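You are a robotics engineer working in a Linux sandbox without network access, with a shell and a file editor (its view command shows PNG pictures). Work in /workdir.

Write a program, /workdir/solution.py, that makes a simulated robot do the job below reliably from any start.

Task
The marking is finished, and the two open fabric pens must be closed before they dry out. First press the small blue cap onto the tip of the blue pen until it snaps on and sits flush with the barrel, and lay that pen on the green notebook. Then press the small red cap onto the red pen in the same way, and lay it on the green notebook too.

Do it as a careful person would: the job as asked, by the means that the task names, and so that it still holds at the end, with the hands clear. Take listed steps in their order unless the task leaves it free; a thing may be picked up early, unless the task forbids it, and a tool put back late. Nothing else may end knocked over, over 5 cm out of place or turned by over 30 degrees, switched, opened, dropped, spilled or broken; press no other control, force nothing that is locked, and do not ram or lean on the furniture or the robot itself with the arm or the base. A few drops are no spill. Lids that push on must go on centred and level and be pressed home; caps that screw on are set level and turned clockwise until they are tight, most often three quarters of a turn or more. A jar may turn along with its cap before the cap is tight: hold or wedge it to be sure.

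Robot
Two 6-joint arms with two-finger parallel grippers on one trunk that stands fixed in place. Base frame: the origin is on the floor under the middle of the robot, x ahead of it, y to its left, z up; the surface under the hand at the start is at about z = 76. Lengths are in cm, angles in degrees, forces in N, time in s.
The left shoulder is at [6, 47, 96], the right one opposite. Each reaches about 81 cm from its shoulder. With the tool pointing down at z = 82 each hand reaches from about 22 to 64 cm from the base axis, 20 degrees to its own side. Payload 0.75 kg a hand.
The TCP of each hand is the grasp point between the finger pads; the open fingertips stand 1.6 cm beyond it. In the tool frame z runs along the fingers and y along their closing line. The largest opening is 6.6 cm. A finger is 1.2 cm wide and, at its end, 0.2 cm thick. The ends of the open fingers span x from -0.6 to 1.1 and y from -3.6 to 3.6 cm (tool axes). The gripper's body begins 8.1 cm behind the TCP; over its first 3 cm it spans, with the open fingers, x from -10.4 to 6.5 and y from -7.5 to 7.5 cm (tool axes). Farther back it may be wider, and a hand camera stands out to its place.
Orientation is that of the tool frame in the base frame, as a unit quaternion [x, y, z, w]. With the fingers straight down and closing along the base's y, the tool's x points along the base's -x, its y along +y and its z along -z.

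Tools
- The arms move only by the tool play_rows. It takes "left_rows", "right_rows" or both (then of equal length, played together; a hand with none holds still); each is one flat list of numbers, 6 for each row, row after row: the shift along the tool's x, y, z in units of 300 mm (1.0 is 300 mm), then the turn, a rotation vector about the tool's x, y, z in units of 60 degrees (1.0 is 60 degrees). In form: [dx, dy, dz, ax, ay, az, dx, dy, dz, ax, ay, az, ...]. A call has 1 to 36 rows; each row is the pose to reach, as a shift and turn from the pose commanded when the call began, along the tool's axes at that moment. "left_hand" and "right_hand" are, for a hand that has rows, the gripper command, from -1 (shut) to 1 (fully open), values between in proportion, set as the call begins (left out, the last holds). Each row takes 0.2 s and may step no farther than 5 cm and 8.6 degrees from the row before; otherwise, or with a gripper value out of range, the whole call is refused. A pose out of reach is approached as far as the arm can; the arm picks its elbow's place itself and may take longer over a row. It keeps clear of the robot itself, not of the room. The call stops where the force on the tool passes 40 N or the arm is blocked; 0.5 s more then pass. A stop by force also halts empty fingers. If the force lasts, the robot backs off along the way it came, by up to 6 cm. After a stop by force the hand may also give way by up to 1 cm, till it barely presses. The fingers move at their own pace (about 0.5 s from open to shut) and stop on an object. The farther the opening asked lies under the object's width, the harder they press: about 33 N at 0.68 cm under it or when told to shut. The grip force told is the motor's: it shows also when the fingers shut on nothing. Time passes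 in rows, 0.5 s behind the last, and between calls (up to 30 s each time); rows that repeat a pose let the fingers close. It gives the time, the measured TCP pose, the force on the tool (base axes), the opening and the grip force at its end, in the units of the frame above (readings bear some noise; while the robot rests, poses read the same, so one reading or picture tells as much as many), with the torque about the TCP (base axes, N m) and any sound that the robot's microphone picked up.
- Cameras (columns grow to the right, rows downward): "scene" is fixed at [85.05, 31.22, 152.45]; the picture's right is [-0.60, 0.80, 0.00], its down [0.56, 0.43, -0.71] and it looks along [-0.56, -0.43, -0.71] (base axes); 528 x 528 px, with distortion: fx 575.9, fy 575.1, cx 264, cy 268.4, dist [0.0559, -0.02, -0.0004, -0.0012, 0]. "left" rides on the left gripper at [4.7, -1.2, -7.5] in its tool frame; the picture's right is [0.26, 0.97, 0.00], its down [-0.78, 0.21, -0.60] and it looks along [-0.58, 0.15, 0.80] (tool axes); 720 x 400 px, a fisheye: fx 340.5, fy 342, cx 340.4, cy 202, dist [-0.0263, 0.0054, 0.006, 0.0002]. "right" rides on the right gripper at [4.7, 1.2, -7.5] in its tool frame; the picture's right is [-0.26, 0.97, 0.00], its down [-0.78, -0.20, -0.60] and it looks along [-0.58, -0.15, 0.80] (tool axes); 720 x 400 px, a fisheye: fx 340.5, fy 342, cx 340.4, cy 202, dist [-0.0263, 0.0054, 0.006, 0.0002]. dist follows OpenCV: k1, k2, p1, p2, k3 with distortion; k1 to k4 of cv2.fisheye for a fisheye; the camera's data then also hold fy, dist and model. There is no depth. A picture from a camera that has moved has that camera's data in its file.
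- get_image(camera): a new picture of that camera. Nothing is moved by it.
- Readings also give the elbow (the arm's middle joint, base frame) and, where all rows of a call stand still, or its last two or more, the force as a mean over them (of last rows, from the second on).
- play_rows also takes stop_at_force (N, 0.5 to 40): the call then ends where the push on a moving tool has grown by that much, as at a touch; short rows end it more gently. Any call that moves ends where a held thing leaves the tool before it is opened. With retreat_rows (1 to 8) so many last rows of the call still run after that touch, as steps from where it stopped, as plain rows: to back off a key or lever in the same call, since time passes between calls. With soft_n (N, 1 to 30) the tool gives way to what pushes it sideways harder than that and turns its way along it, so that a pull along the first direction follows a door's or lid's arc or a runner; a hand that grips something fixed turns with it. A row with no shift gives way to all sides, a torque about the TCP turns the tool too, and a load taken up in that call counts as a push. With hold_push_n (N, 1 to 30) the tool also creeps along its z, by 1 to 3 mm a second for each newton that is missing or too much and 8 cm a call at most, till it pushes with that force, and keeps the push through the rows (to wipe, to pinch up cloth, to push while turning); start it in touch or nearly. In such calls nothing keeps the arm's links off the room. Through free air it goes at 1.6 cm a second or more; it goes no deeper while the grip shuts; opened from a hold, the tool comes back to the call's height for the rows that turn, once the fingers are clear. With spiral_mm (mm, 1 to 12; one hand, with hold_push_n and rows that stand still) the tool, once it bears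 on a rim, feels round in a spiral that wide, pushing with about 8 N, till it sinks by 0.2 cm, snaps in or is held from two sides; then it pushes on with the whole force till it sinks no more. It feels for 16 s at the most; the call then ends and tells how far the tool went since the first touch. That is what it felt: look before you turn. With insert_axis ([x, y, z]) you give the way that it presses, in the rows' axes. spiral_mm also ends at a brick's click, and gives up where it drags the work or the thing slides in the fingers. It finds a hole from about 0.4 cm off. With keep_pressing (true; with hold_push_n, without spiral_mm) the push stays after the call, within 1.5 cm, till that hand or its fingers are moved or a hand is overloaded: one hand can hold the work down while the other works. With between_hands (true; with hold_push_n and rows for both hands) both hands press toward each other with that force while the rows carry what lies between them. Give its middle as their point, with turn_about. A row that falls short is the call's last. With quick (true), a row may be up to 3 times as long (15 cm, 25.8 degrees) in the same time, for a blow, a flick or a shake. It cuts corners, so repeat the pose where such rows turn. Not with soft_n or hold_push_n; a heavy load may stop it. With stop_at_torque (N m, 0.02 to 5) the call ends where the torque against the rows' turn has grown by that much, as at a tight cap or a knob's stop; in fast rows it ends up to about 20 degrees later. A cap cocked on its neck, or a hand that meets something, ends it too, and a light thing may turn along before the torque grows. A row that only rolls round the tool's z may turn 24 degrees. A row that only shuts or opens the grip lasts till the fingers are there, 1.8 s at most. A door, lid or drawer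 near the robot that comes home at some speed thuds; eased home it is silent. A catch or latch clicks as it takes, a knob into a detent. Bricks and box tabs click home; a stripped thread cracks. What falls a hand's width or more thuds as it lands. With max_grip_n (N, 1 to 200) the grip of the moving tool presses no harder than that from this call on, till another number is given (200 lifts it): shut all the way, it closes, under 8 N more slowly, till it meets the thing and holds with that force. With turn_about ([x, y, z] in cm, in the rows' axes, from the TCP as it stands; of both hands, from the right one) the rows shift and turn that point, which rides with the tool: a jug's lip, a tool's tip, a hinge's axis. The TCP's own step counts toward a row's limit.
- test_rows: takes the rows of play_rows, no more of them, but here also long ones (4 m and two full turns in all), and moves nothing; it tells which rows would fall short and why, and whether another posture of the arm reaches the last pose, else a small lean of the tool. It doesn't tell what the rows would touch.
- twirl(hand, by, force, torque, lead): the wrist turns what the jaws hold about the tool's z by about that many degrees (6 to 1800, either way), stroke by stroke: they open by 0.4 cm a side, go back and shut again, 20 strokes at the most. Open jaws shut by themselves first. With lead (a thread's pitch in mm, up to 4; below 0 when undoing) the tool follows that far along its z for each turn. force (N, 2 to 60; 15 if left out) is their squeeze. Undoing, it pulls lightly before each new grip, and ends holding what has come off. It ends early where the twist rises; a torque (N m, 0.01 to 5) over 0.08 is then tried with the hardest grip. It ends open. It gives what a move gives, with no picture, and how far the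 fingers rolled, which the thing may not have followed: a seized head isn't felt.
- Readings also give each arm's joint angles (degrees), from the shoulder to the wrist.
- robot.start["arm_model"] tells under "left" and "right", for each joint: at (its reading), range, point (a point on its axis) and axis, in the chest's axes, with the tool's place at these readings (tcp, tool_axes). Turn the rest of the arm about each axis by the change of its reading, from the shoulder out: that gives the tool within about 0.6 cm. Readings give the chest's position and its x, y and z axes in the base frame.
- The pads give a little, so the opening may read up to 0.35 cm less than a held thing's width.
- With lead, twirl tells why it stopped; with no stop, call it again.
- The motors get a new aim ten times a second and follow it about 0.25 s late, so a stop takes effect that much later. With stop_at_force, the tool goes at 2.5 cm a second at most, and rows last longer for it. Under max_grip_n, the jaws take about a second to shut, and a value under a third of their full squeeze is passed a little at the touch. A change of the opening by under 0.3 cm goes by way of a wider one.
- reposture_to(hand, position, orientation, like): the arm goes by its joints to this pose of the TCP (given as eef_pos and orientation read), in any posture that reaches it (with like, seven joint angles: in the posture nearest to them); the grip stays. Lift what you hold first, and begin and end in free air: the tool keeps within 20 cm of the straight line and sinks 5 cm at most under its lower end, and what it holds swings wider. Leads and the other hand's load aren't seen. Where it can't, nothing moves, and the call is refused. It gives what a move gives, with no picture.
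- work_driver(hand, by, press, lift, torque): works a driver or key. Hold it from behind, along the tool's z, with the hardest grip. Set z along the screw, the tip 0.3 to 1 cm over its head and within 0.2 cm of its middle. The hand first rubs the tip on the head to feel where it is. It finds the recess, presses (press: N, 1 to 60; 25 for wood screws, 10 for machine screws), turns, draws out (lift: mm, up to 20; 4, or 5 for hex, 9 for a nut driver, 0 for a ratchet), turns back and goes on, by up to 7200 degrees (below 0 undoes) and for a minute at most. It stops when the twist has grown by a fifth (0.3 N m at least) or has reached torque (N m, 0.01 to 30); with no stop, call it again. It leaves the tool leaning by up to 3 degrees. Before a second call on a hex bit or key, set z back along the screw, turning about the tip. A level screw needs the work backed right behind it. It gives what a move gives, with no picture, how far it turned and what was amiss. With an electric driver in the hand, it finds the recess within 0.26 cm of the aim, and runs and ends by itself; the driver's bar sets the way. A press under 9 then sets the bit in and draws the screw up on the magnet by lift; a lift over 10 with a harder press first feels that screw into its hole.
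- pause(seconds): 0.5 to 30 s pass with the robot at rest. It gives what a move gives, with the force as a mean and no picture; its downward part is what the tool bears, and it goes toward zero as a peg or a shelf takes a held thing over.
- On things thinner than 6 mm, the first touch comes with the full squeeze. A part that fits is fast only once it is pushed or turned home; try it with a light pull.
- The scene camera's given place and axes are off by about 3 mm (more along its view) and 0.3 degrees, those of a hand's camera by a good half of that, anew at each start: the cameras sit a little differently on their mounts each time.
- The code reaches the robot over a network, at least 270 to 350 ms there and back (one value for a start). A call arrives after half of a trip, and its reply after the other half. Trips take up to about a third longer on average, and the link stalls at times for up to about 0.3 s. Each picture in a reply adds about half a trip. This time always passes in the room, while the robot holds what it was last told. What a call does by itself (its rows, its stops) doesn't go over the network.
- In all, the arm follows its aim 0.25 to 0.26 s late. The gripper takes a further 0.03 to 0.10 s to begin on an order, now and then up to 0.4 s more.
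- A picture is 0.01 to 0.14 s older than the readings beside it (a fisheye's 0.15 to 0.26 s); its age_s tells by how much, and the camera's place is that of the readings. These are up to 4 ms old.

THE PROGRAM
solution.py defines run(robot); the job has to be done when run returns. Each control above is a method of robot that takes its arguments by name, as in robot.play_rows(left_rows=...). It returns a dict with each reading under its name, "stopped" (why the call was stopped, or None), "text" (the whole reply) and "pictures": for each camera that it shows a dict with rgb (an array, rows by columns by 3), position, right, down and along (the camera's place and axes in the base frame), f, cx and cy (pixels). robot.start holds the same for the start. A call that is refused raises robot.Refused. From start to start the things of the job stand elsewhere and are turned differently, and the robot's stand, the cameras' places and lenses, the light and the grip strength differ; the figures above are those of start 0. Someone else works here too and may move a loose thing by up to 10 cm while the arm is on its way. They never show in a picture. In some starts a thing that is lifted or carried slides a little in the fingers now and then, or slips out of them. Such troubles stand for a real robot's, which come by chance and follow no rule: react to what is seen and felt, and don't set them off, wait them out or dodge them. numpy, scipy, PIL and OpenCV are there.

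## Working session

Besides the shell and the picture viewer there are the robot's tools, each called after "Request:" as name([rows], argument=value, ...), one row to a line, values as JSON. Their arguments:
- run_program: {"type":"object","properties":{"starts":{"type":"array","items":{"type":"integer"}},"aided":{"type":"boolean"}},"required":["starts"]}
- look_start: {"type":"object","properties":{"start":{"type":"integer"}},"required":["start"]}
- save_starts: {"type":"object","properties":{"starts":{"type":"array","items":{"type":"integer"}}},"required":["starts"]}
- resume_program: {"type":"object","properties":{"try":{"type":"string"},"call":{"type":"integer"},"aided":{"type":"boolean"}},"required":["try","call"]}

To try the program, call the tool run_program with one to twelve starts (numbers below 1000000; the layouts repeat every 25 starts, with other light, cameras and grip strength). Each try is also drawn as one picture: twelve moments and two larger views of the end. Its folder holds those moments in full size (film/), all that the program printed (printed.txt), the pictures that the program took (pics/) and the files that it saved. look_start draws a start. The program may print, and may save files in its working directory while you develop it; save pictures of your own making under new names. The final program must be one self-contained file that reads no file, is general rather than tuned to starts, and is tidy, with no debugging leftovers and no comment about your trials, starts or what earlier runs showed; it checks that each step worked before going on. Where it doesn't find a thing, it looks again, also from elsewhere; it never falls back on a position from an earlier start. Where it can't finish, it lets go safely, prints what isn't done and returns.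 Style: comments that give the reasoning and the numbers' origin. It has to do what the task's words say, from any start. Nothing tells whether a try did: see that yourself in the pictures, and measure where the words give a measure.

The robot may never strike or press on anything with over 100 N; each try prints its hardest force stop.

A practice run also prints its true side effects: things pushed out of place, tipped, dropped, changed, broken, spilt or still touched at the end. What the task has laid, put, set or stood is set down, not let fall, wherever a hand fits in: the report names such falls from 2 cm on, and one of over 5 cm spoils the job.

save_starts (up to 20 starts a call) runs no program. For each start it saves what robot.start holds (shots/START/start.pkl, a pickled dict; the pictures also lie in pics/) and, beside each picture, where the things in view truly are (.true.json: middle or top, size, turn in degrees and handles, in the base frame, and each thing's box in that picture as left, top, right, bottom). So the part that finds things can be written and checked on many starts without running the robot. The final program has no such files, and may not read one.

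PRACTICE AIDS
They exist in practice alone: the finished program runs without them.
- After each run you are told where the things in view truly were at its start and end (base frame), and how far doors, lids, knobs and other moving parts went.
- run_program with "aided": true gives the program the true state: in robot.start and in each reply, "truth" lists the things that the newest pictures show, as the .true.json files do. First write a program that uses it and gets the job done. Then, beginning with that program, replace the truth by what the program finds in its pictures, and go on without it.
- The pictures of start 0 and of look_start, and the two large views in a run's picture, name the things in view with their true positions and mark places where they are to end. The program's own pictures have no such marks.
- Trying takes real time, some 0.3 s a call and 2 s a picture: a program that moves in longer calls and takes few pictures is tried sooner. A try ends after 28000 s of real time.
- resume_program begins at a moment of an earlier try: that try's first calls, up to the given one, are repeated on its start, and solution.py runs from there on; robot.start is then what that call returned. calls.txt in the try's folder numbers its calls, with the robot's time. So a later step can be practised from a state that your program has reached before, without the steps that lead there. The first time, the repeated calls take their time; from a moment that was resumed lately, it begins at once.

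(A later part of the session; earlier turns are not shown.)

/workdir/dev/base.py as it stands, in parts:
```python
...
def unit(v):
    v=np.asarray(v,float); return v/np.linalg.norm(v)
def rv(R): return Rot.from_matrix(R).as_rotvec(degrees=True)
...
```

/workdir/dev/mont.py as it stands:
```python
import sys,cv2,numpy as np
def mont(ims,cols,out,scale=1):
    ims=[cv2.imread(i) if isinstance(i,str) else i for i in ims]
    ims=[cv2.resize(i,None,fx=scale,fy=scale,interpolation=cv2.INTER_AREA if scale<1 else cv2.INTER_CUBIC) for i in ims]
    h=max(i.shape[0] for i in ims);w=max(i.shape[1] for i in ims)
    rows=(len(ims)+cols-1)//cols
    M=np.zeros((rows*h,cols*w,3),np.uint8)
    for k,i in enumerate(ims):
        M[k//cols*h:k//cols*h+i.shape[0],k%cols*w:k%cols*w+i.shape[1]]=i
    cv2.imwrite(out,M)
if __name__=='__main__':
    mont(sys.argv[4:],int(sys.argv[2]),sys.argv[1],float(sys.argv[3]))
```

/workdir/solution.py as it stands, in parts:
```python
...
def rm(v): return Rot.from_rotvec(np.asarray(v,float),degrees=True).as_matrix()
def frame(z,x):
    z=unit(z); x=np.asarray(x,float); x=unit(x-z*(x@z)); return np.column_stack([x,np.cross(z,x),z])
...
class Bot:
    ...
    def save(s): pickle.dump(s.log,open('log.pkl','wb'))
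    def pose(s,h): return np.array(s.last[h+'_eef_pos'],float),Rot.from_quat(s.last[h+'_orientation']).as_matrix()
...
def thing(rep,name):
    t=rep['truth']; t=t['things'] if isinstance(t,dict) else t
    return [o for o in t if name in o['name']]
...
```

View /workdir/runs/003_start0/film.png

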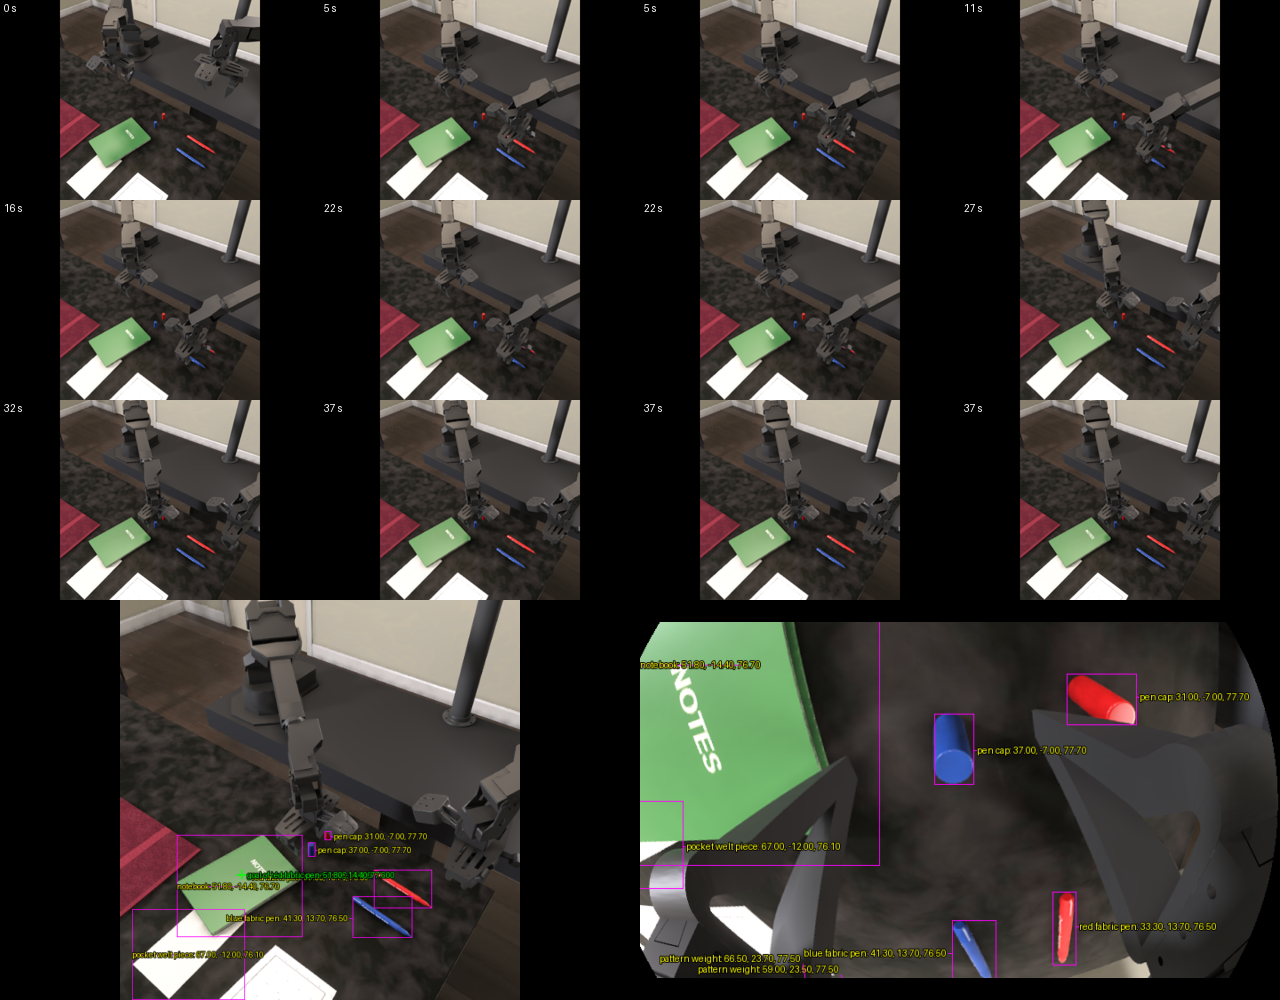

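```bash
cd /workdir; python3 dev/mont.py /tmp/m.png 2 1 runs/003_start0/pics/{002_left,026_left,038_left,040_left}.png
cat > dev/kin.py <<'E'
JOINTS=[0,1,3,4,5,6]
class Kin:
    def __init__(s,start,h):
        m=start['arm_model'][h]
        s.q0=np.array(m['at'])[JOINTS]; s.lim=np.array(m['range'])[JOINTS]
        o=np.array(start['chest position']); 
        s.pt=np.array(m['point'])[JOINTS]+o; s.ax=np.array([unit(m['axis'][j]) for j in JOINTS])
        s.p0=np.array(m['tcp'])+o; s.R0=Rot.from_matrix(np.array(m['tool_axes']).T).as_matrix()
    def fk(s,q,jac=False):
        R=np.eye(3); t=np.zeros(3); A=[];P=[]
        Rs=Rot.from_rotvec(s.ax*(np.array(q)-s.q0)[:,None],degrees=True).as_matrix()
        for j in range(6):
            A.append(R@s.ax[j]); P.append(R@s.pt[j]+t)
            t=t+R@(s.pt[j]-Rs[j]@s.pt[j]); R=R@Rs[j]
        p=R@s.p0+t; R=R@s.R0
        if not jac: return p,R
        A=np.array(A);P=np.array(P)
        return p,R,np.vstack([np.cross(A,p-P).T*np.pi/180,A.T])
    def ik(s,p,R,q):
        q=np.array(q,float)
        for _ in range(60):
            p1,R1,J=s.fk(q,True); e=np.r_[p-p1,rv(R@R1.T)]
            if np.abs(e).max()<1e-3: return q
            d=np.linalg.solve(J.T@J+1e-4*np.eye(6),J.T@e); q+=d*min(1,20/np.abs(d).max())
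        return None
E
cat > /tmp/a.py <<'E'
exec(open('dev/base.py').read()); exec(open('dev/kin.py').read())
L=pickle.load(open('runs/003_start0/log.pkl','rb'))
st=L[0][1]
for h in ('left','right'):
  k=Kin(st,h)
  for tag,rep,cmd,last in L[1:]:
    if 't' not in rep: continue
    if h=='right' and tag in 'same': continue
    q=np.array(rep[h+'_joint angles'])[JOINTS]
    p,R=np.array(rep[h+'_eef_pos']),Rot.from_quat(rep[h+'_orientation']).as_matrix()
    qm=k.ik(p,R,q); qc=k.ik(*cmd[h],q)
    print(tag,'fkerr',k.fk(q)[0]-p,'q',q,'q-qc',q-qc)
E
python3 /tmp/a.py
```

```text
a fkerr [-0.01  0.05 -0.06] q [ 43.3  27.6  76.9   0.2  75.6 -49.5] q-qc [-0.03 -0.8   0.68  0.24  0.19  0.18]
d fkerr [0.   0.03 0.04] q [ 43.3  31.5  81.2   0.2  66.5 -49.6] q-qc [-0.03 -0.91 -0.28  0.24  0.36  0.07]
d fkerr [ 0.04 -0.03 -0.03] q [ 43.3  35.4  82.9   0.2  60.9 -49.6] q-qc [-0.03 -0.57 -0.68  0.25  0.42  0.06]
d fkerr [ 0.   -0.01 -0.02] q [ 43.3  37.9  83.7   0.3  57.6 -49.7] q-qc [-0.03 -0.61 -0.66  0.35  0.44 -0.04]
same fkerr [-0.02  0.01 -0.06] q [ 43.3  38.   83.8   0.3  57.6 -49.7] q-qc [-0.03 -0.51 -0.56  0.35  0.44 -0.04]
s fkerr [-0.02  0.01 -0.03] q [ 43.2  38.2  83.8   0.3  57.6 -49.8] q-qc [ 0.03 -0.55 -0.09  0.35  0.22  0.02]
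s fkerr [-0.01 -0.04 -0.  ] q [ 43.1  38.4  83.6   0.3  57.7 -49.9] q-qc [ 0.09 -0.59  0.17  0.35  0.09  0.08]
s fkerr [-0.02  0.02  0.  ] q [ 42.9  38.6  83.3   0.3  57.9 -50.1] q-qc [ 0.05 -0.64  0.34  0.35  0.07  0.04]
s fkerr [-0.03 -0.05 -0.02] q [ 42.6  39.1  82.4   0.3  58.3 -50.4] q-qc [ 0.07 -0.63  0.39  0.35  0.01  0.06]
s fkerr [ 0.02  0.02 -0.01] q [ 42.6  39.1  82.4   0.3  58.3 -50.4] q-qc [-0.25 -0.14 -0.56  0.35  0.47 -0.26]
s fkerr [ 0.03  0.   -0.  ] q [ 42.8  39.1  83.    0.3  57.9 -50.2] q-qc [-0.29  0.23 -0.66  0.35  0.41 -0.3 ]
s fkerr [ 0.02 -0.01  0.02] q [ 43.   39.1  83.7   0.3  57.5 -50. ] q-qc [-0.33  0.59 -0.66  0.35  0.34 -0.34]
s fkerr [-0.02 -0.02 -0.  ] q [ 43.2  39.1  83.8   0.3  57.6 -49.9] q-qc [-0.13  0.91 -0.49  0.35  0.05 -0.24]
s fkerr [-0.05 -0.01 -0.02] q [ 43.2  39.1  83.8   0.3  58.  -49.9] q-qc [-0.13  1.22 -0.41  0.35  0.06 -0.24]
s fkerr [ 0.   -0.   -0.03] q [ 43.2  39.1  83.8   0.2  58.2 -49.8] q-qc [-0.13  1.63 -0.3   0.25 -0.26 -0.14]
s fkerr [0.01 0.03 0.01] q [ 43.2  39.   83.9   0.2  58.  -49.7] q-qc [-0.13  1.02 -0.34  0.25  0.19 -0.04]
s fkerr [ 0.01 -0.01  0.04] q [ 43.2  39.   84.    0.2  57.3 -49.7] q-qc [-0.13  0.49 -0.36  0.25  0.14 -0.04]
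u fkerr [ 0.02 -0.02 -0.02] q [ 37.2   8.  108.8   0.2  63.5 -55.7] q-qc [ 0.01  1.28 -0.39  0.25 -0.61  0.11]
d fkerr [-0.06 -0.01 -0.02] q [ 37.2   7.8 109.    0.2  63.7 -55.8] q-qc [ 0.01  1.08 -0.19  0.25 -0.41  0.01]
d fkerr [ 0.01  0.01 -0.02] q [ 37.1   7.8 109.    0.2  63.7 -55.8] q-qc [-0.09  1.08 -0.19  0.25 -0.41  0.01]
d fkerr [-0.01  0.02  0.  ] q [ 37.1   7.7 109.1   0.2  63.7 -55.8] q-qc [-0.09  0.98 -0.09  0.25 -0.41  0.01]
c fkerr [ 0.01 -0.   -0.01] q [ 37.1   7.7 109.1   0.2  63.9 -55.8] q-qc [-0.09  0.98 -0.09  0.25 -0.21  0.01]
c fkerr [ 0.03 -0.02 -0.  ] q [ 37.1   7.6 109.2   0.2  63.8 -55.8] q-qc [-0.09  0.88  0.01  0.25 -0.31  0.01]
d fkerr [ 0.02 -0.05  0.04] q [ 44.   17.9  91.9  -0.3  69.6 -45.6] q-qc [-0.08 -0.45 -0.48 -0.27  0.3   0.36]
d fkerr [-0.03 -0.   -0.01] q [ 44.1  18.   91.9  -0.3  69.6 -45.6] q-qc [ 0.02 -0.35 -0.48 -0.27  0.3   0.36]
d fkerr [-0.01 -0.    0.01] q [ 44.1  18.   91.9  -0.3  69.6 -45.6] q-qc [ 0.02 -0.35 -0.48 -0.27  0.3   0.36]
u fkerr [-0.05 -0.01 -0.01] q [ 52.2  32.3  69.1  -0.3  78.7 -37.8] q-qc [-0.04 -0.44  0.24 -0.27  0.27  0.01]
d fkerr [-0.01 -0.02 -0.02] q [ 52.2  35.9  73.7  -0.3  69.9 -37.7] q-qc [-0.04 -0.45 -0.75 -0.27  0.67  0.1 ]
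d fkerr [-0.   -0.05  0.  ] q [ 52.2  39.2  75.7  -0.3  64.6 -37.7] q-qc [-0.04 -0.47 -0.96 -0.27  0.9   0.1 ]
d fkerr [-0.01 -0.06 -0.08] q [ 52.2  41.7  76.5  -0.3  61.3 -37.6] q-qc [-0.04 -0.38 -0.97 -0.27  0.82  0.2 ]
c fkerr [ 0.01 -0.04 -0.03] q [ 52.2  41.8  76.6  -0.3  61.2 -37.6] q-qc [-0.04 -0.28 -0.87 -0.27  0.72  0.2 ]
c fkerr [ 0.02 -0.    0.02] q [ 52.2  41.8  76.6  -0.3  61.2 -37.6] q-qc [-0.04 -0.28 -0.87 -0.27  0.72  0.2 ]
```

View /tmp/m.png

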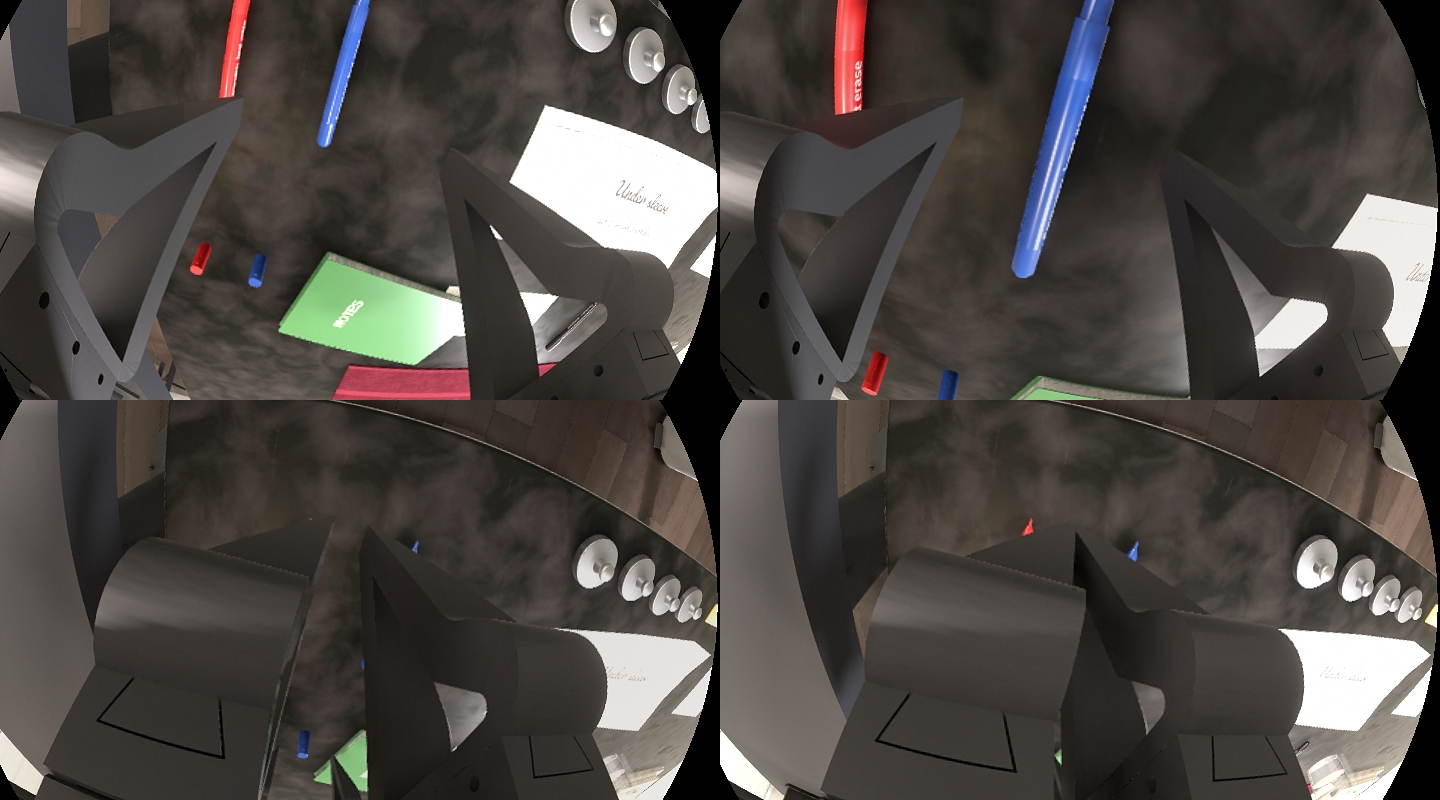

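```bash
cd /workdir; cat > dev/cam.py <<'E'
class View:
    def __init__(s,pic):
        s.rgb=np.asarray(pic['rgb']); s.p=np.array(pic['position'],float)
        s.R=Rot.from_matrix(np.column_stack([pic['right'],pic['down'],pic['along']])).as_matrix()
        s.K=np.array([[pic['f'],0,pic['cx']],[0,pic.get('fy',pic['f']),pic['cy']],[0,0,1.]])
        s.dist=np.array(pic.get('dist',np.zeros(5)),float); s.fish=pic.get('model')=='fisheye'
    def project(s,P):
        X=((np.asarray(P,float).reshape(-1,3)-s.p)@s.R).reshape(-1,1,3); z=np.zeros(3)
        f=cv2.fisheye.projectPoints if s.fish else cv2.projectPoints
        return f(X,z,z,s.K,s.dist)[0].reshape(-1,2)
    def rays(s,uv):
        uv=np.asarray(uv,float).reshape(-1,1,2)
        f=cv2.fisheye.undistortPoints if s.fish else cv2.undistortPoints
        n=f(uv,s.K,s.dist).reshape(-1,2); d=np.c_[n,np.ones(len(n))]@s.R.T
        return d/np.linalg.norm(d,axis=1,keepdims=True)
    def on_plane(s,uv,z):
        d=s.rays(uv); return s.p+d*((z-s.p[2])/d[:,2])[:,None]
def chroma(rgb,col):
    r,g,b=np.moveaxis(rgb.astype(np.float32),2,0)
    return {'blue':b-(r+g)/2,'red':r-(g+b)/2,'green':g-(r+b)/2}[col]
E
cat > /tmp/a.py <<'E'
for f in 'base kin cam'.split(): exec(open(f'dev/{f}.py').read())
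import sys; sys.path.insert(0,'dev'); from mont import mont
L=pickle.load(open('runs/003_start0/log.pkl','rb'))
ims=[]
for i,(tag,rep,cmd,last) in enumerate(L):
    for c,pic in rep.get('pictures',{}).items():
        if c=='scene': continue
        v=View(pic); im=cv2.cvtColor(v.rgb,cv2.COLOR_RGB2BGR)
        p,R=np.array(last[c+'_eef_pos']),Rot.from_quat(last[c+'_orientation']).as_matrix()
        print(i,c,R.T@(v.p-p),rv(R.T@v.R),rep.get('taken'))
        d=np.array([.052,1,0])*6.75
        for a,b in [(np.array([41.3,13.7,76.5])-d,np.array([41.3,13.7,76.5])+d),(np.array([33.3,13.7,76.5])-d,np.array([33.3,13.7,76.5])+d),([37,-7,76],[37,-7,79.4]),([31,-7,76],[31,-7,79.4]),(p+R@[0,-3.3,1.6],p+R@[0,3.3,1.6])]:
            uv=v.project(np.linspace(a,b,10)); cv2.polylines(im,[np.int32(uv*8)],False,(0,255,255),1,cv2.LINE_AA,3)
        ims.append(im)
mont([ims[k] for k in (2,6,7,10)],2,'/tmp/m.png')
E
python3 /tmp/a.py
```

```text
0 right [ 4.65  1.29 -7.6 ] [-25.74 -33.35 100.81] None
0 left [ 4.72 -1.31 -7.5 ] [-31.24 -24.06  72.4 ] None
2 left [ 4.63 -1.2  -7.4 ] [-31.11 -23.91  72.51] 
4 left [ 4.66 -1.22 -7.5 ] [-31.19 -23.89  72.55] 
6 left [ 4.61 -1.21 -7.45] [-31.17 -23.88  72.53] 
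8 left [ 4.63 -1.22 -7.47] [-31.21 -23.89  72.52] 
22 left [ 4.63 -1.25 -7.52] [-31.23 -23.9   72.58] 
24 right [ 4.64  1.16 -7.59] [-25.78 -33.43 100.72] 
26 right [ 4.66  1.19 -7.57] [-25.63 -33.47 100.7 ] 
28 right [ 4.68  1.22 -7.58] [-25.59 -33.53 100.82] 
30 right [ 4.67  1.21 -7.51] [-25.58 -33.41 100.85] 
33 left [ 4.63 -1.21 -7.5 ] [-31.17 -23.97  72.54] 
35 left [ 4.63 -1.2  -7.49] [-31.17 -23.97  72.53] 
```

View /tmp/m.png

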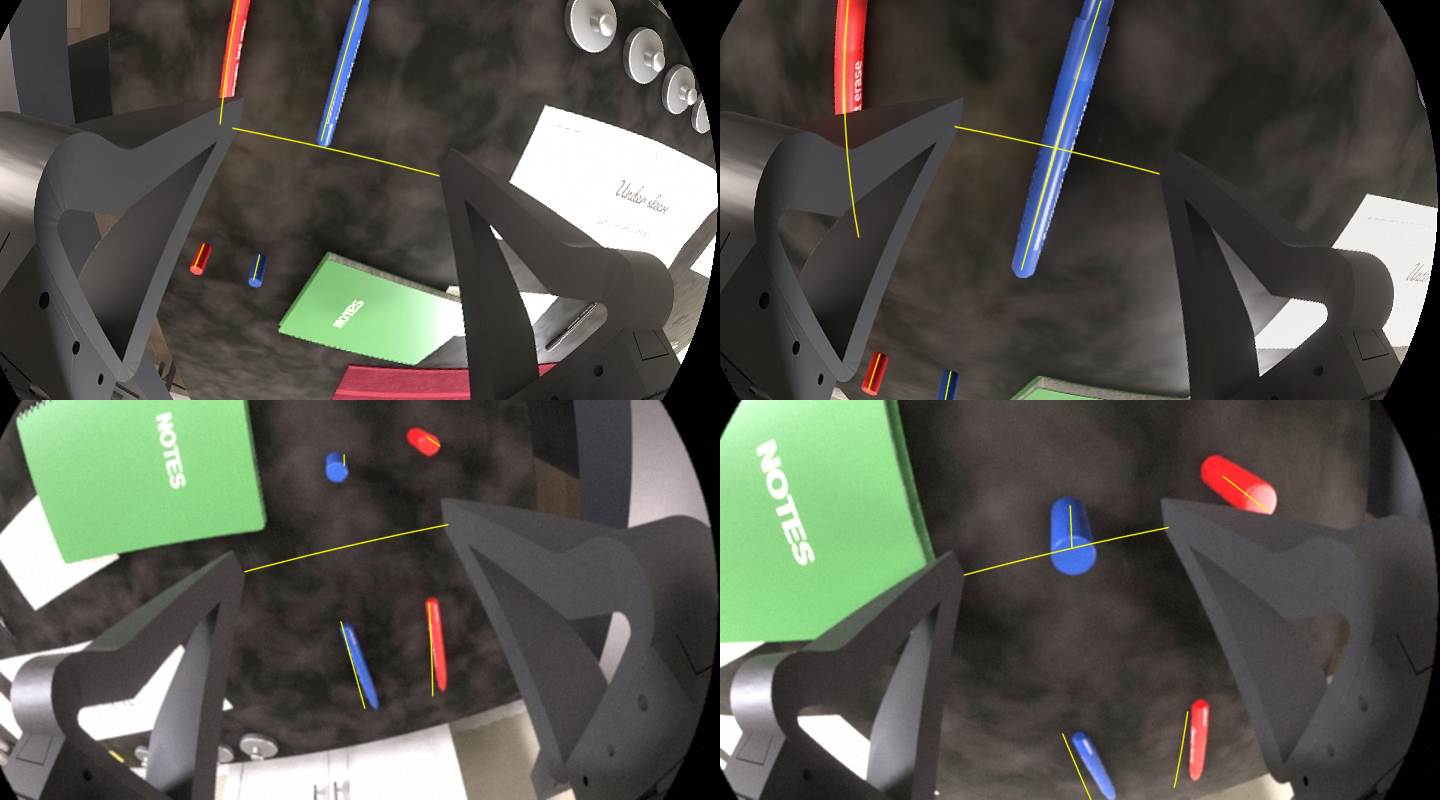

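```bash
cd /workdir
cat > dev/fine.py <<'E'
BAND=np.array([.15,.95,.5,.25,.25,.15])
class Bot2(Bot):
    def __init__(s,robot):
        super().__init__(robot)
        st=robot.start if 'arm_model' in robot.start else START0
        s.kin={h:Kin(st,h) for h in s.cmd}; s.slack={h:np.zeros(6) for h in s.cmd}
    def q(s,h): return np.array(s.last[h+'_joint angles'])[JOINTS]
    def move(s,tag='',**k):
        hs=[h for h in s.cmd if h in k]
        q0={h:s.q(h) for h in hs}; c0={h:s.kin[h].ik(*s.cmd[h],q0[h]) for h in hs}
        rep=super().move(tag,**k)
        for h in hs:
            if rep['stopped']: s.cmd[h]=s.pose(h); s.slack[h]*=0; continue
            c1=s.kin[h].ik(*s.cmd[h],s.q(h))
            if c1 is None or c0[h] is None: continue
            s.slack[h]=np.clip(s.slack[h]+c1-c0[h]-(s.q(h)-q0[h]),-BAND,BAND)
            if not k.get('quiet'): print('     q',s.q(h),'qc-q',c1-s.q(h),'M',rep[h+'_moment'])
        return rep
    def settle(s,h,p,R,tol=.06,n=6):
        p=np.array(p,float); hist=[]
        for i in range(n+1):
            p1,R1=s.pose(h); e=np.r_[p-p1,rv(R@R1.T)]; hist.append(round(float(np.linalg.norm(e[:3])),2))
            if (np.linalg.norm(e[:3])<tol and np.linalg.norm(e[3:])<.6) or i==n: break
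            J=s.kin[h].fk(s.q(h),True)[2]
            dq=np.linalg.solve(J.T@J+1e-3*np.eye(6),J.T@e)
            kick=np.where(np.abs(dq)>.05,np.sign(dq)*BAND-s.slack[h],0)
            d=e+J@kick
            s.move('fine',quiet=True,**{h:(s.cmd[h][0]+d[:3],rm(d[3:])@s.cmd[h][1])})
        print('settle',h,p,hist,'F',s.last[h+'_force'])
    def grip(s,h,w,**o): return s.move('grip',grip={h:w/3.3-1},hold=3,opts=o,**{h:s.cmd[h]})
    def truth(s):
        print('   TRUTH',[(o['name'][:7],o['centre'],o['yaw'],o['tilt']) for o in thing(s.last,'pen')])
E
python3 - <<'E'
import pickle
d=pickle.load(open('/workdir/shots/0/start.pkl','rb'))
open('/workdir/dev/st0.py','w').write('START0='+repr({k:d[k] for k in('arm_model','chest position')})+'\n')
E
cat > dev/e2.py <<'E'
def run(robot):
    b=Bot2(robot)
    u=unit([.052,1,0])
    RL=frame([0,0,-1],-u); RR=frame([0,0,-1],[0,-1,0])
    g=np.array([41.3,13.7,0])+u*2.2
    b.move('a',left=(g+[0,0,86],RL),right=([37,-17,92],RR),grip={'left':-.1,'right':0})
    b.settle('left',g+[0,0,79.5],RL)
    for k in range(8):
        b.move('dn',left=(b.cmd['left'][0]-[0,0,.4],b.cmd['left'][1]))
    b.move('up',left=(b.cmd['left'][0]+[0,0,1.2],b.cmd['left'][1]))
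    b.grip('left',0); b.truth(); b.pic('left')
    b.move('up',left=(g+[-3,5,92],RL)); b.truth()
    b.move('a',right=([37,-6.8,86],RR))
    b.settle('right',[37.3,-6.8,82],RR); b.pic('right')
    b.settle('right',[37.3,-6.8,79.9],RR); b.pic('right')
    b.grip('right',0); b.truth(); b.pic('right')
    b.move('up',right=([37,-15,100],RR)); b.pic('right'); b.truth()
    for d in ([.2,0,0],[0,.2,0],[0,0,-.3],[0,0,.3],[-.5,-.5,0],[0,0,-1]):
        b.settle('right',np.array([37,-15,100])+d,RR)
    M=np.array([38,3,90]); rad=unit([M[0]-6,M[1]-47,0])
    b.move('m',left=(M,frame([0,0,-1],-rad))); b.truth()
    b.move('m',left=(M,frame(rad,[0,0,-1])),turn=5); b.pic('scene');b.pic('left');b.pic('right'); b.truth()
    b.settle('left',M,frame(rad,[0,0,-1])); b.truth()
    b.save()
E
cat dev/{base,kin,cam,st0,fine,e2}.py > solution.py
```

```text
(no output)
```

Request:
run_program(starts=[0], aided=true)

```text
start 0: the program ran to its end; ended at 89 s after 78 calls; force stops 0; side effects: blue pen is still touched; blue pen/cap is still touched; picture: runs/004_start0/film.png
truly, at the start (base frame, cm): blue fabric pen middle [41.3, 13.7, 76.5], turned -3.0 degrees; notebook middle [51.8, -14.4, 76.7], turned 76.0 degrees; red fabric pen middle [33.3, 13.7, 76.5], turned -3.0 degrees; pen cap middle [37.0, -7.0, 77.7], turned -90.0 degrees; pen cap middle [31.0, -7.0, 77.7], turned -90.0 degrees; pocket welt piece middle [67.0, -12.0, 76.1], its own corners [[58.0, -7.0, 76.0], [58.0, -16.9, 76.0], [75.9, -17.1, 76.1], [76.0, -7.1, 76.0]], 100% lying open; pattern weight middle [59.0, 23.5, 77.5], turned -90.0 degrees
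truly, at the end (base frame, cm): blue fabric pen middle [39.1, 1.8, 87.1], turned -92.0 degrees; notebook middle [51.8, -14.4, 76.7], turned 76.0 degrees; red fabric pen middle [33.3, 13.7, 76.5], turned -3.0 degrees; pen cap middle [36.9, -14.7, 97.5], turned -85.0 degrees; pen cap middle [31.0, -7.0, 77.7], turned -90.0 degrees; pocket welt piece middle [67.0, -12.0, 76.1], its own corners [[58.0, -7.0, 76.0], [58.0, -16.9, 76.0], [75.9, -17.1, 76.1], [76.0, -7.1, 76.0]], 100% lying open; pattern weight middle [74.0, 23.3, 77.5], turned -50.0 degrees

settle right [37.3 -6.8 79.9] [2.26, 0.61, 0.22, 0.42, 0.14, 0.25, 0.38] F [15.3, 16.6, -6.6]
39.9 grip r at [37.15 -6.97 79.52] err [-0.07 -0.27 -1.45] [-1.31  0.71 -0.11] F [5.5, 8.6, 0.3] w 0.99 32.7  
     q [ 52.2  42.4  76.8  -0.2  61.1 -37.6] qc-q [ 0.03 -1.86  0.45  0.22 -0.08 -0.26] M [0.1, -0.19, 0.04]
   TRUTH [('blue fa', [38.2, 18.9, 89.9], -1.0, 89), ('red fab', [33.3, 13.7, 76.5], -3.0, 90), ('pen cap', [37.2, -6.8, 77.9], -84.0, 7), ('pen cap', [31.0, -7.0, 77.7], -90.0, 0)]
42.4 up r at [ 36.79 -14.96  98.52] err [-0.21  0.04 -1.48] [-1.13  0.97  0.16] F [-3.1, -1.3, -9.0] w 0.99 32.5  
     q [ 46.2  18.7  79.   -0.2  83.9 -44. ] qc-q [-0.27 -1.2  -1.08  0.17  0.7  -0.12] M [0.16, -0.17, -0.02]
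   TRUTH [('blue fa', [38.2, 18.9, 90.0], -1.0, 89), ('red fab', [33.3, 13.7, 76.5], -3.0, 90), ('pen cap', [36.7, -14.7, 97.0], -83.0, 7), ('pen cap', [31.0, -7.0, 77.7], -90.0, 0)]
settle right [ 37.2 -15.  100. ] [1.54, 0.79, 0.37, 0.51, 0.32, 0.17, 0.11] F [-0.6, -1.1, -9.8]
settle right [ 37.  -14.8 100. ] [0.18, 0.07, 0.16, 0.06] F [13.9, 15.5, 4.7]
settle right [ 37.  -15.   99.7] [0.35, 0.07, 0.12, 0.2, 0.27, 0.19, 0.11] F [-0.6, 0.4, 3.7]
settle right [ 37.  -15.  100.3] [0.68, 0.1, 0.19, 0.2, 0.08, 0.05] F [12.9, 15.6, 4.2]
settle right [ 36.5 -15.5 100. ] [0.81, 0.15, 0.06, 0.05] F [-6.2, -4.9, -1.3]
settle right [ 37. -15.  99.] [1.25, 0.19, 0.15, 0.07, 0.19, 0.12, 0.09] F [14.9, 17.2, 4.3]
76.7 m l at [38.08  3.17 90.31] err [0.08 0.17 0.31] [-0.26 -0.25  0.38] F [-15.3, 22.0, -3.8] w 0.9 33.8  
     q [53.8 41.9 55.9  0.  81.8  0.2] qc-q [ 0.16  0.71 -0.72 -0.    0.46 -0.25] M [-0.2, -0.23, 0.01]
   TRUTH [('blue fa', [36.9, 5.4, 88.9], -145.0, 91), ('red fab', [33.3, 13.7, 76.5], -3.0, 90), ('pen cap', [36.9, -14.7, 97.4], -85.0, 5), ('pen cap', [31.0, -7.0, 77.7], -90.0, 0)]
81.1 m l at [37.99  2.83 90.63] err [-0.01 -0.17  0.63] [-0.22 -0.25 -0.1 ] F [-1.8, 0.6, 5.9] w 0.9 32.9  
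     q [ 54.1  33.9 120.7   0.1 -64.8  -0.2] qc-q [-0.15  0.71  0.12 -0.11 -0.58  0.16] M [0.16, 0.18, 0.08]
   TRUTH [('blue fa', [39.0, 1.6, 87.8], -93.0, 1), ('red fab', [33.3, 13.7, 76.5], -3.0, 90), ('pen cap', [36.9, -14.7, 97.4], -85.0, 5), ('pen cap', [31.0, -7.0, 77.7], -90.0, 0)]
settle left [38.  3. 90.] [0.65, 0.73, 0.86, 0.19, 0.19, 0.23, 0.08] F [-8.3, 8.7, 4.6]
   TRUTH [('blue fa', [39.1, 1.8, 87.1], -92.0, 1), ('red fab', [33.3, 13.7, 76.5], -3.0, 90), ('pen cap', [36.9, -14.7, 97.5], -85.0, 5), ('pen cap', [31.0, -7.0, 77.7], -90.0, 0)]
```

```bash
cd /workdir; head -36 runs/004_start0/printed.txt | cut -c1-170; ls runs/004_start0/pics/*.png | tr '\n' ' '; tail -2 runs/004_start0/calls.txt | cut -c1-200; python3 dev/mont.py /tmp/m.png 2 1 $(ls runs/004_start0/pics/*.png | tail -n +4 | sed -n '1p;4p;6p;8p')
```

```text
3.3 a l at [41.36 15.77 86.58] err [-0.05 -0.13  0.58] [-0.41 -0.07 -0.43] F [-5.5, 3.7, 3.5] w 3.01 0.0  
3.3 a r at [ 37.19 -16.91  92.72] err [0.19 0.09 0.72] [ 0.49 -0.97 -0.65] F [3.3, 1.4, 5.9] w 3.3 0.0  
     q [ 41.4  29.3  85.8   0.3  64.6 127.8] qc-q [-0.13  0.59  0.11 -0.26 -0.43  0.44] M [0.26, 0.27, -0.06]
     q [ 44.1  17.6  92.1  -0.3  69.3 -45.3] qc-q [-0.02  0.75  0.28  0.27 -0.   -0.66] M [-0.19, 0.22, -0.03]
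settle left [41.41 15.9  79.5 ] [7.08, 0.21, 0.44, 0.29, 0.11, 0.12, 0.08] F [13.7, -11.6, -6.8]
10.7 dn l at [41.31 15.88 79.48] err [-0.07  0.08 -0.68] [0.56 0.87 0.5 ] F [12.5, -10.6, -4.1] w 3.01 0.0  
     q [ 41.3  36.1  88.9   0.2  54.9 128.4] qc-q [ 0.09 -1.07  0.6  -0.21 -0.47 -0.3 ] M [0.32, 0.23, -0.03]
11.7 dn l at [41.39 15.82 79.43] err [ 0.01  0.02 -0.33] [0.23 0.56 0.5 ] F [9.9, -9.0, -0.8] w 3.01 0.1  
     q [ 41.3  36.1  89.1   0.2  54.2 128.4] qc-q [ 0.1  -0.64  0.51 -0.21 -0.31 -0.3 ] M [0.24, 0.18, -0.03]
12.7 dn l at [41.48 15.73 79.42] err [ 0.1  -0.07  0.06] [0.06 0.24 0.42] F [8.3, -7.0, 0.7] w 3.01 0.0  
     q [ 41.3  36.1  89.2   0.2  53.8 128.4] qc-q [ 0.09 -0.19  0.49 -0.21 -0.44 -0.3 ] M [0.33, 0.23, 0.0]
13.7 dn l at [41.59 15.64 79.37] err [ 0.21 -0.16  0.41] [-0.36 -0.16  0.5 ] F [4.1, -2.7, 2.7] w 3.01 0.0  
     q [ 41.3  36.1  89.2   0.2  53.3 128.4] qc-q [ 0.09  0.25  0.57 -0.21 -0.47 -0.3 ] M [0.3, 0.18, 0.0]
14.8 dn l at [41.7  15.53 79.28] err [ 0.32 -0.27  0.72] [-0.69 -0.47  0.34] F [4.6, -2.6, 5.8] w 3.01 0.0  
     q [ 41.3  36.2  89.3   0.2  52.7 128.3] qc-q [ 0.09  0.61  0.54 -0.21 -0.4  -0.2 ] M [0.24, 0.18, -0.03]
15.8 dn l at [41.68 15.52 78.97] err [ 0.3  -0.28  0.81] [-0.77 -0.55  0.17] F [3.2, -1.4, 4.7] w 3.01 0.1  
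     q [ 41.4  36.6  89.4   0.2  52.2 128.1] qc-q [-0.01  0.67  0.5  -0.21 -0.41  0.  ] M [0.29, 0.22, -0.04]
16.8 dn l at [41.67 15.52 78.58] err [ 0.29 -0.28  0.82] [-0.77 -0.39  0.17] F [3.4, -2.1, 5.2] w 3.01 0.0  
     q [ 41.4  37.   89.4   0.2  51.7 128.1] qc-q [-0.01  0.73  0.55 -0.21 -0.43  0.  ] M [0.3, 0.22, -0.05]
17.9 dn l at [41.61 15.55 78.08] err [ 0.23 -0.25  0.72] [-0.52 -0.32  0.18] F [-0.2, 0.8, 5.0] w 3.01 0.0  
     q [ 41.4  37.6  89.5   0.2  51.3 128.1] qc-q [-0.01  0.6   0.49 -0.21 -0.54  0.  ] M [0.27, 0.21, -0.03]
18.9 up l at [41.4  15.75 78.05] err [ 0.02 -0.05 -0.51] [-0.02  0.32  0.18] F [7.3, -7.5, -3.6] w 3.01 0.1  
     q [ 41.4  37.6  89.5   0.2  52.1 128.1] qc-q [-0.01 -0.79  0.34 -0.21  0.2   0.  ] M [-0.18, -0.28, -0.06]
20.7 grip l at [41.36 15.77 78.05] err [-0.02 -0.03 -0.51] [0.14 0.31 0.26] F [7.6, -6.4, 0.1] w 0.9 32.9  
     q [ 41.4  37.6  89.6   0.1  52.1 128.4] qc-q [-0.01 -0.79  0.24 -0.11  0.2  -0.3 ] M [-0.1, 0.02, 0.04]
   TRUTH [('blue fa', [41.3, 13.7, 76.6], -2.0, 89), ('red fab', [33.3, 13.7, 76.5], -3.0, 90), ('pen cap', [37.0, -7.0, 77.7], -90.0, 0), ('pen cap', [31.0, -7.0, 77.7],
23.0 up l at [38.45 20.7  91.17] err [ 0.04 -0.2  -0.83] [ 0.02  0.65 -0.1 ] F [11.9, -10.5, -3.2] w 0.9 33.0  
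     q [ 38.8  16.8  96.4   0.4  67.2 125.5] qc-q [ 0.02 -1.17  0.1  -0.36  0.64  0.29] M [-0.17, -0.28, 0.05]
   TRUTH [('blue fa', [38.4, 18.7, 89.7], -2.0, 89), ('red fab', [33.3, 13.7, 76.5], -3.0, 90), ('pen cap', [37.0, -7.0, 77.7], -90.0, 0), ('pen cap', [31.0, -7.0, 77.7],
24.6 a r at [37.09 -7.12 86.31] err [ 0.09 -0.32  0.31] [-0.08 -0.24  0.08] F [-12.6, -17.6, -0.6] w 3.3 0.1  
     q [ 52.2  36.   74.5  -0.4  69.5 -37.7] qc-q [ 0.18  0.66 -0.61  0.37 -0.02  0.04] M [0.3, -0.1, 0.01]
settle right [37.3 -6.8 82. ] [4.33, 0.2, 0.18, 0.41, 0.25, 0.1, 0.17] F [-1.3, -2.2, -7.3]
settle right [37.3 -6.8 79.9] [2.26, 0.61, 0.22, 0.42, 0.14, 0.25, 0.38] F [15.3, 16.6, -6.6]
39.9 grip r at [37.15 -6.97 79.52] err [-0.07 -0.27 -1.45] [-1.31  0.71 -0.11] F [5.5, 8.6, 0.3] w 0.99 32.7  
     q [ 52.2  42.4  76.8  -0.2  61.1 -37.6] qc-q [ 0.03 -1.86  0.45  0.22 -0.08 -0.26] M [0.1, -0.19, 0.04]
   TRUTH [('blue fa', [38.2, 18.9, 89.9], -1.0, 89), ('red fab', [33.3, 13.7, 76.5], -3.0, 90), ('pen cap', [37.2, -6.8, 77.9], -84.0, 7), ('pen cap', [31.0, -7.0, 77.7],
runs/004_start0/pics/000_left.png runs/004_start0/pics/000_right.png runs/004_start0/pics/000_scene.png runs/004_start0/pics/021_left.png runs/004_start0/pics/032_right.png runs/004_start0/pics/041_right.png runs/004_start0/pics/043_right.png runs/004_start0/pics/045_right.png runs/004_start0/pics/084_scene.png runs/004_start0/pics/085_left.png runs/004_start0/pics/086_right.png 77 87.7 s play_rows
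78 88.7 s play_rows
```

View /tmp/m.png

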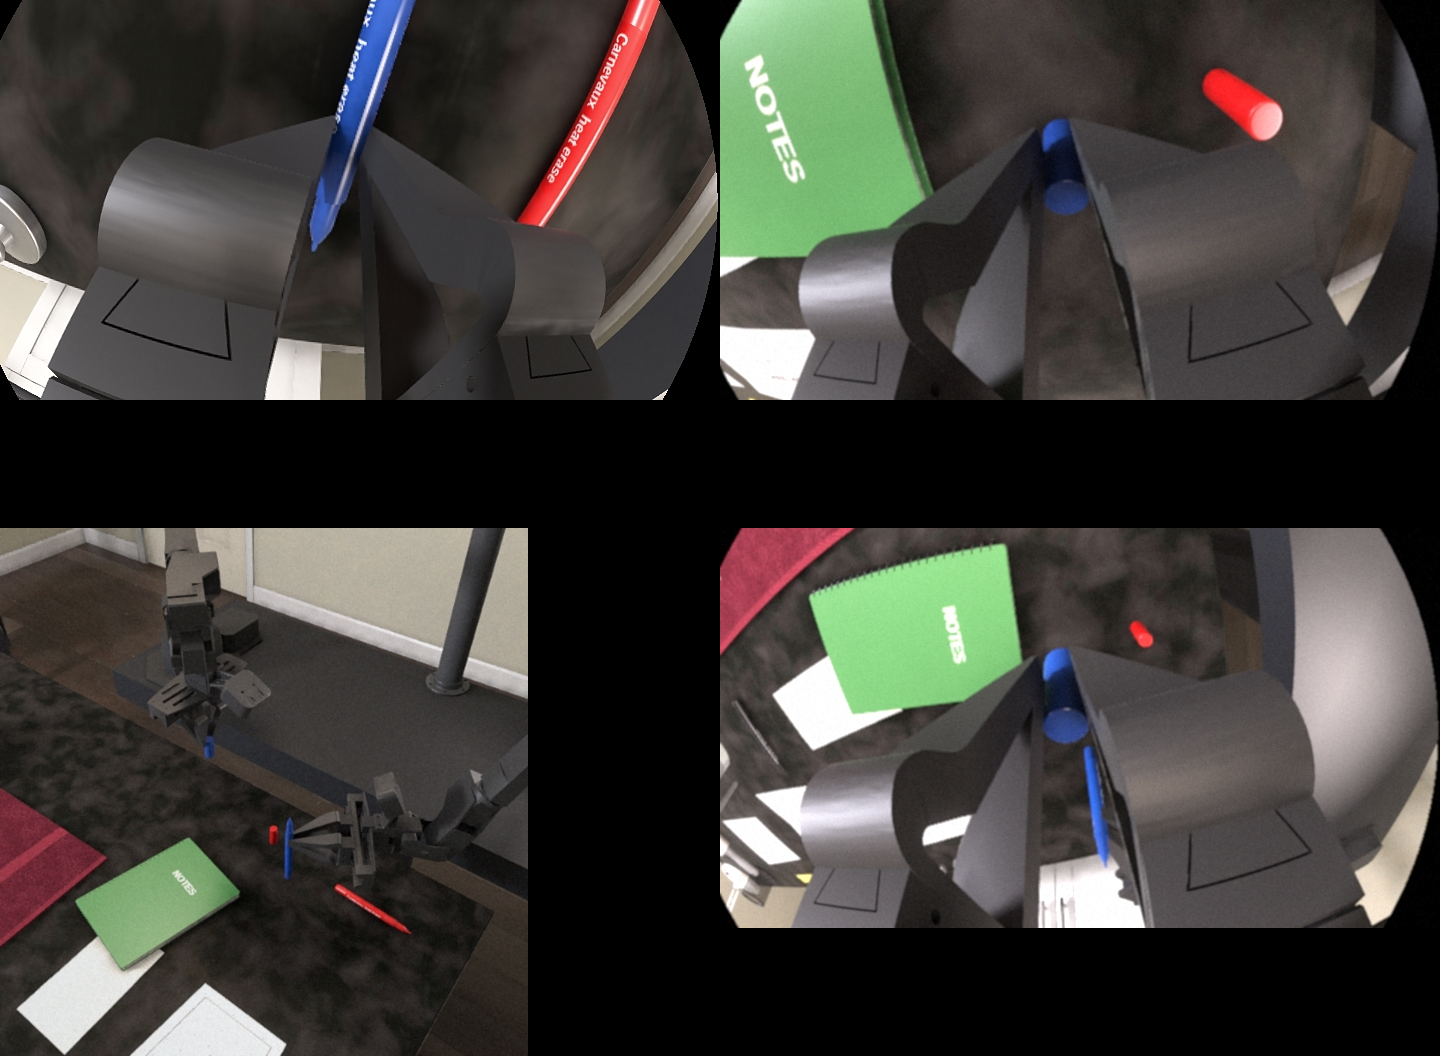

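```bash
cd /workdir; cat > dev/fric.py <<'E'
for f in 'base kin cam st0'.split(): exec(open(f'dev/{f}.py').read())
import sys
L=pickle.load(open(sys.argv[1],'rb'))
S=np.full((600,1500,3),255,np.uint8)
for hi,h in enumerate(('left','right')):
  k=Kin(START0,h); prev=None
  for tag,rep,cmd,last in L[1:]:
    if 't' not in rep: continue
    q=np.array(rep[h+'_joint angles'])[JOINTS]
    p,R=np.array(rep[h+'_eef_pos']),Rot.from_quat(rep[h+'_orientation']).as_matrix()
    qc=k.ik(*cmd[h],q); J=k.fk(q,True)[2]
    tau=(J[:3].T*180/np.pi/100)@np.array(rep[h+'_force'])+J[3:].T@np.array(rep[h+'_moment'])
    if prev is not None and np.abs(qc-prev[1]).max()>.01:
        dq=q-prev[0]; e=qc-q
        for j in range(6):
            x=int(j*250+125+np.arcsinh(dq[j]/.1)*18); y=int(150-e[j]*70)
            cv2.circle(S,(x,y),2,[(255,0,0),(0,0,255)][hi],-1)
            cv2.circle(S,(int(j*250+125+e[j]*[200,60,80,200,120,200][j]),int(450+tau[j]*[80,25,30,200,200,1000][j])),2,[(255,0,0),(0,0,255)][hi],-1)
    prev=(q,qc)
for j in range(6):
    cv2.line(S,(j*250+125,0),(j*250+125,600),(180,)*3)
for y in (80,150,220,450): cv2.line(S,(0,y),(1500,y),(180,)*3)
cv2.imwrite('/tmp/m.png',S)
E
python3 dev/fric.py runs/004_start0/log.pkl
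```

```text
(no output)
```

View /tmp/m.png

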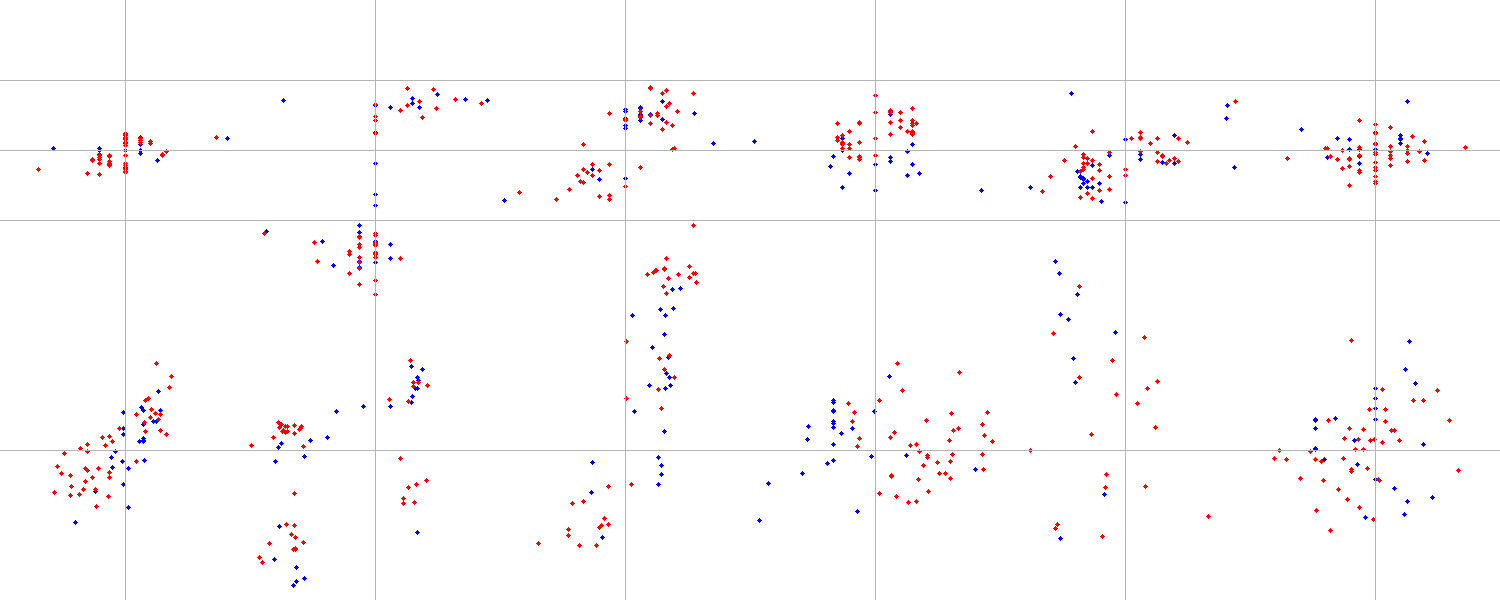

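```bash
cd /workdir; python3 - <<'E'
s=open('dev/fine.py').read()
a=s.index("            dq=np.linalg.solve"); b=s.index("            s.move('fine'")
s=s[:a]+'''            W=np.array([1,1,wz,.06,.06,.06]); best=None
            for frozen in ([],[1],[2],[1,2]):
                fr=[j for j in range(6) if j not in frozen]; dq=np.zeros(6); A=J[:,fr]*W[:,None]
                dq[fr]=np.linalg.solve(A.T@A+2e-5*np.eye(len(fr)),A.T@(e*W))
                kick=np.where(np.abs(dq)>[.04,0,0,.3,.15,.3],np.sign(dq)*BAND-s.slack[h],0)
                cost=np.sum(((J@dq-e)*W)**2)+np.sum(((.15*np.abs(kick)+.05*(dq!=0))*np.linalg.norm(J[:3],axis=0))**2)
                if best is None or cost<best[0]: best=(cost,dq+kick)
            d=J@best[1]
'''+s[b:]
s=s.replace("tol=.06,n=6","tol=.07,n=5,wz=.5").replace("np.linalg.norm(e[:3])<tol and np.linalg.norm(e[3:])<.6","np.linalg.norm(e[:3]*[1,1,wz])<tol and np.linalg.norm(e[3:])<1.5")
s=s.replace("[.15,.95,.5,.25,.25,.15]","[.12,.9,.38,.12,.15,.1]")
s=s.replace("for o in thing(s.last,'pen')])","for o in thing(s.last,'pen') if o['centre'][2]>78])")
open('dev/fine.py','w').write(s)
E
cat > dev/e3.py <<'E'
def run(robot):
    b=Bot2(robot)
    M=np.array([36,-13,90]); rad=unit([M[0]-6,M[1]-47,0]); RL=frame(rad,[0,0,-1])
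    RR=frame([0,0,-1],np.cross(rad,[0,0,1]))
    b.move('m',right=([36.5,-14,102],RR))
    b.move('m',left=(M,RL),hold=2); b.pic('scene')
    def pc():
        t=[o for o in thing(b.last,'pen') if o['centre'][2]>78]
        return [np.array(o['centre']) for o in t if 'blue' in o['name']][0],[np.array(o['centre']) for o in t if 'cap' in o['name']][0]
    for gap in (2.5,.7):
        P,C=pc(); b.settle('right',b.pose('right')[0]+P+[0,0,6.75+1.7+gap]-C,RR); b.truth(); b.pic('left'); b.pic('right')
    b.pic('scene')
    b.save()
E
cat dev/{base,kin,cam,st0,fine,e3}.py > solution.py
```

```text
(no output)
```

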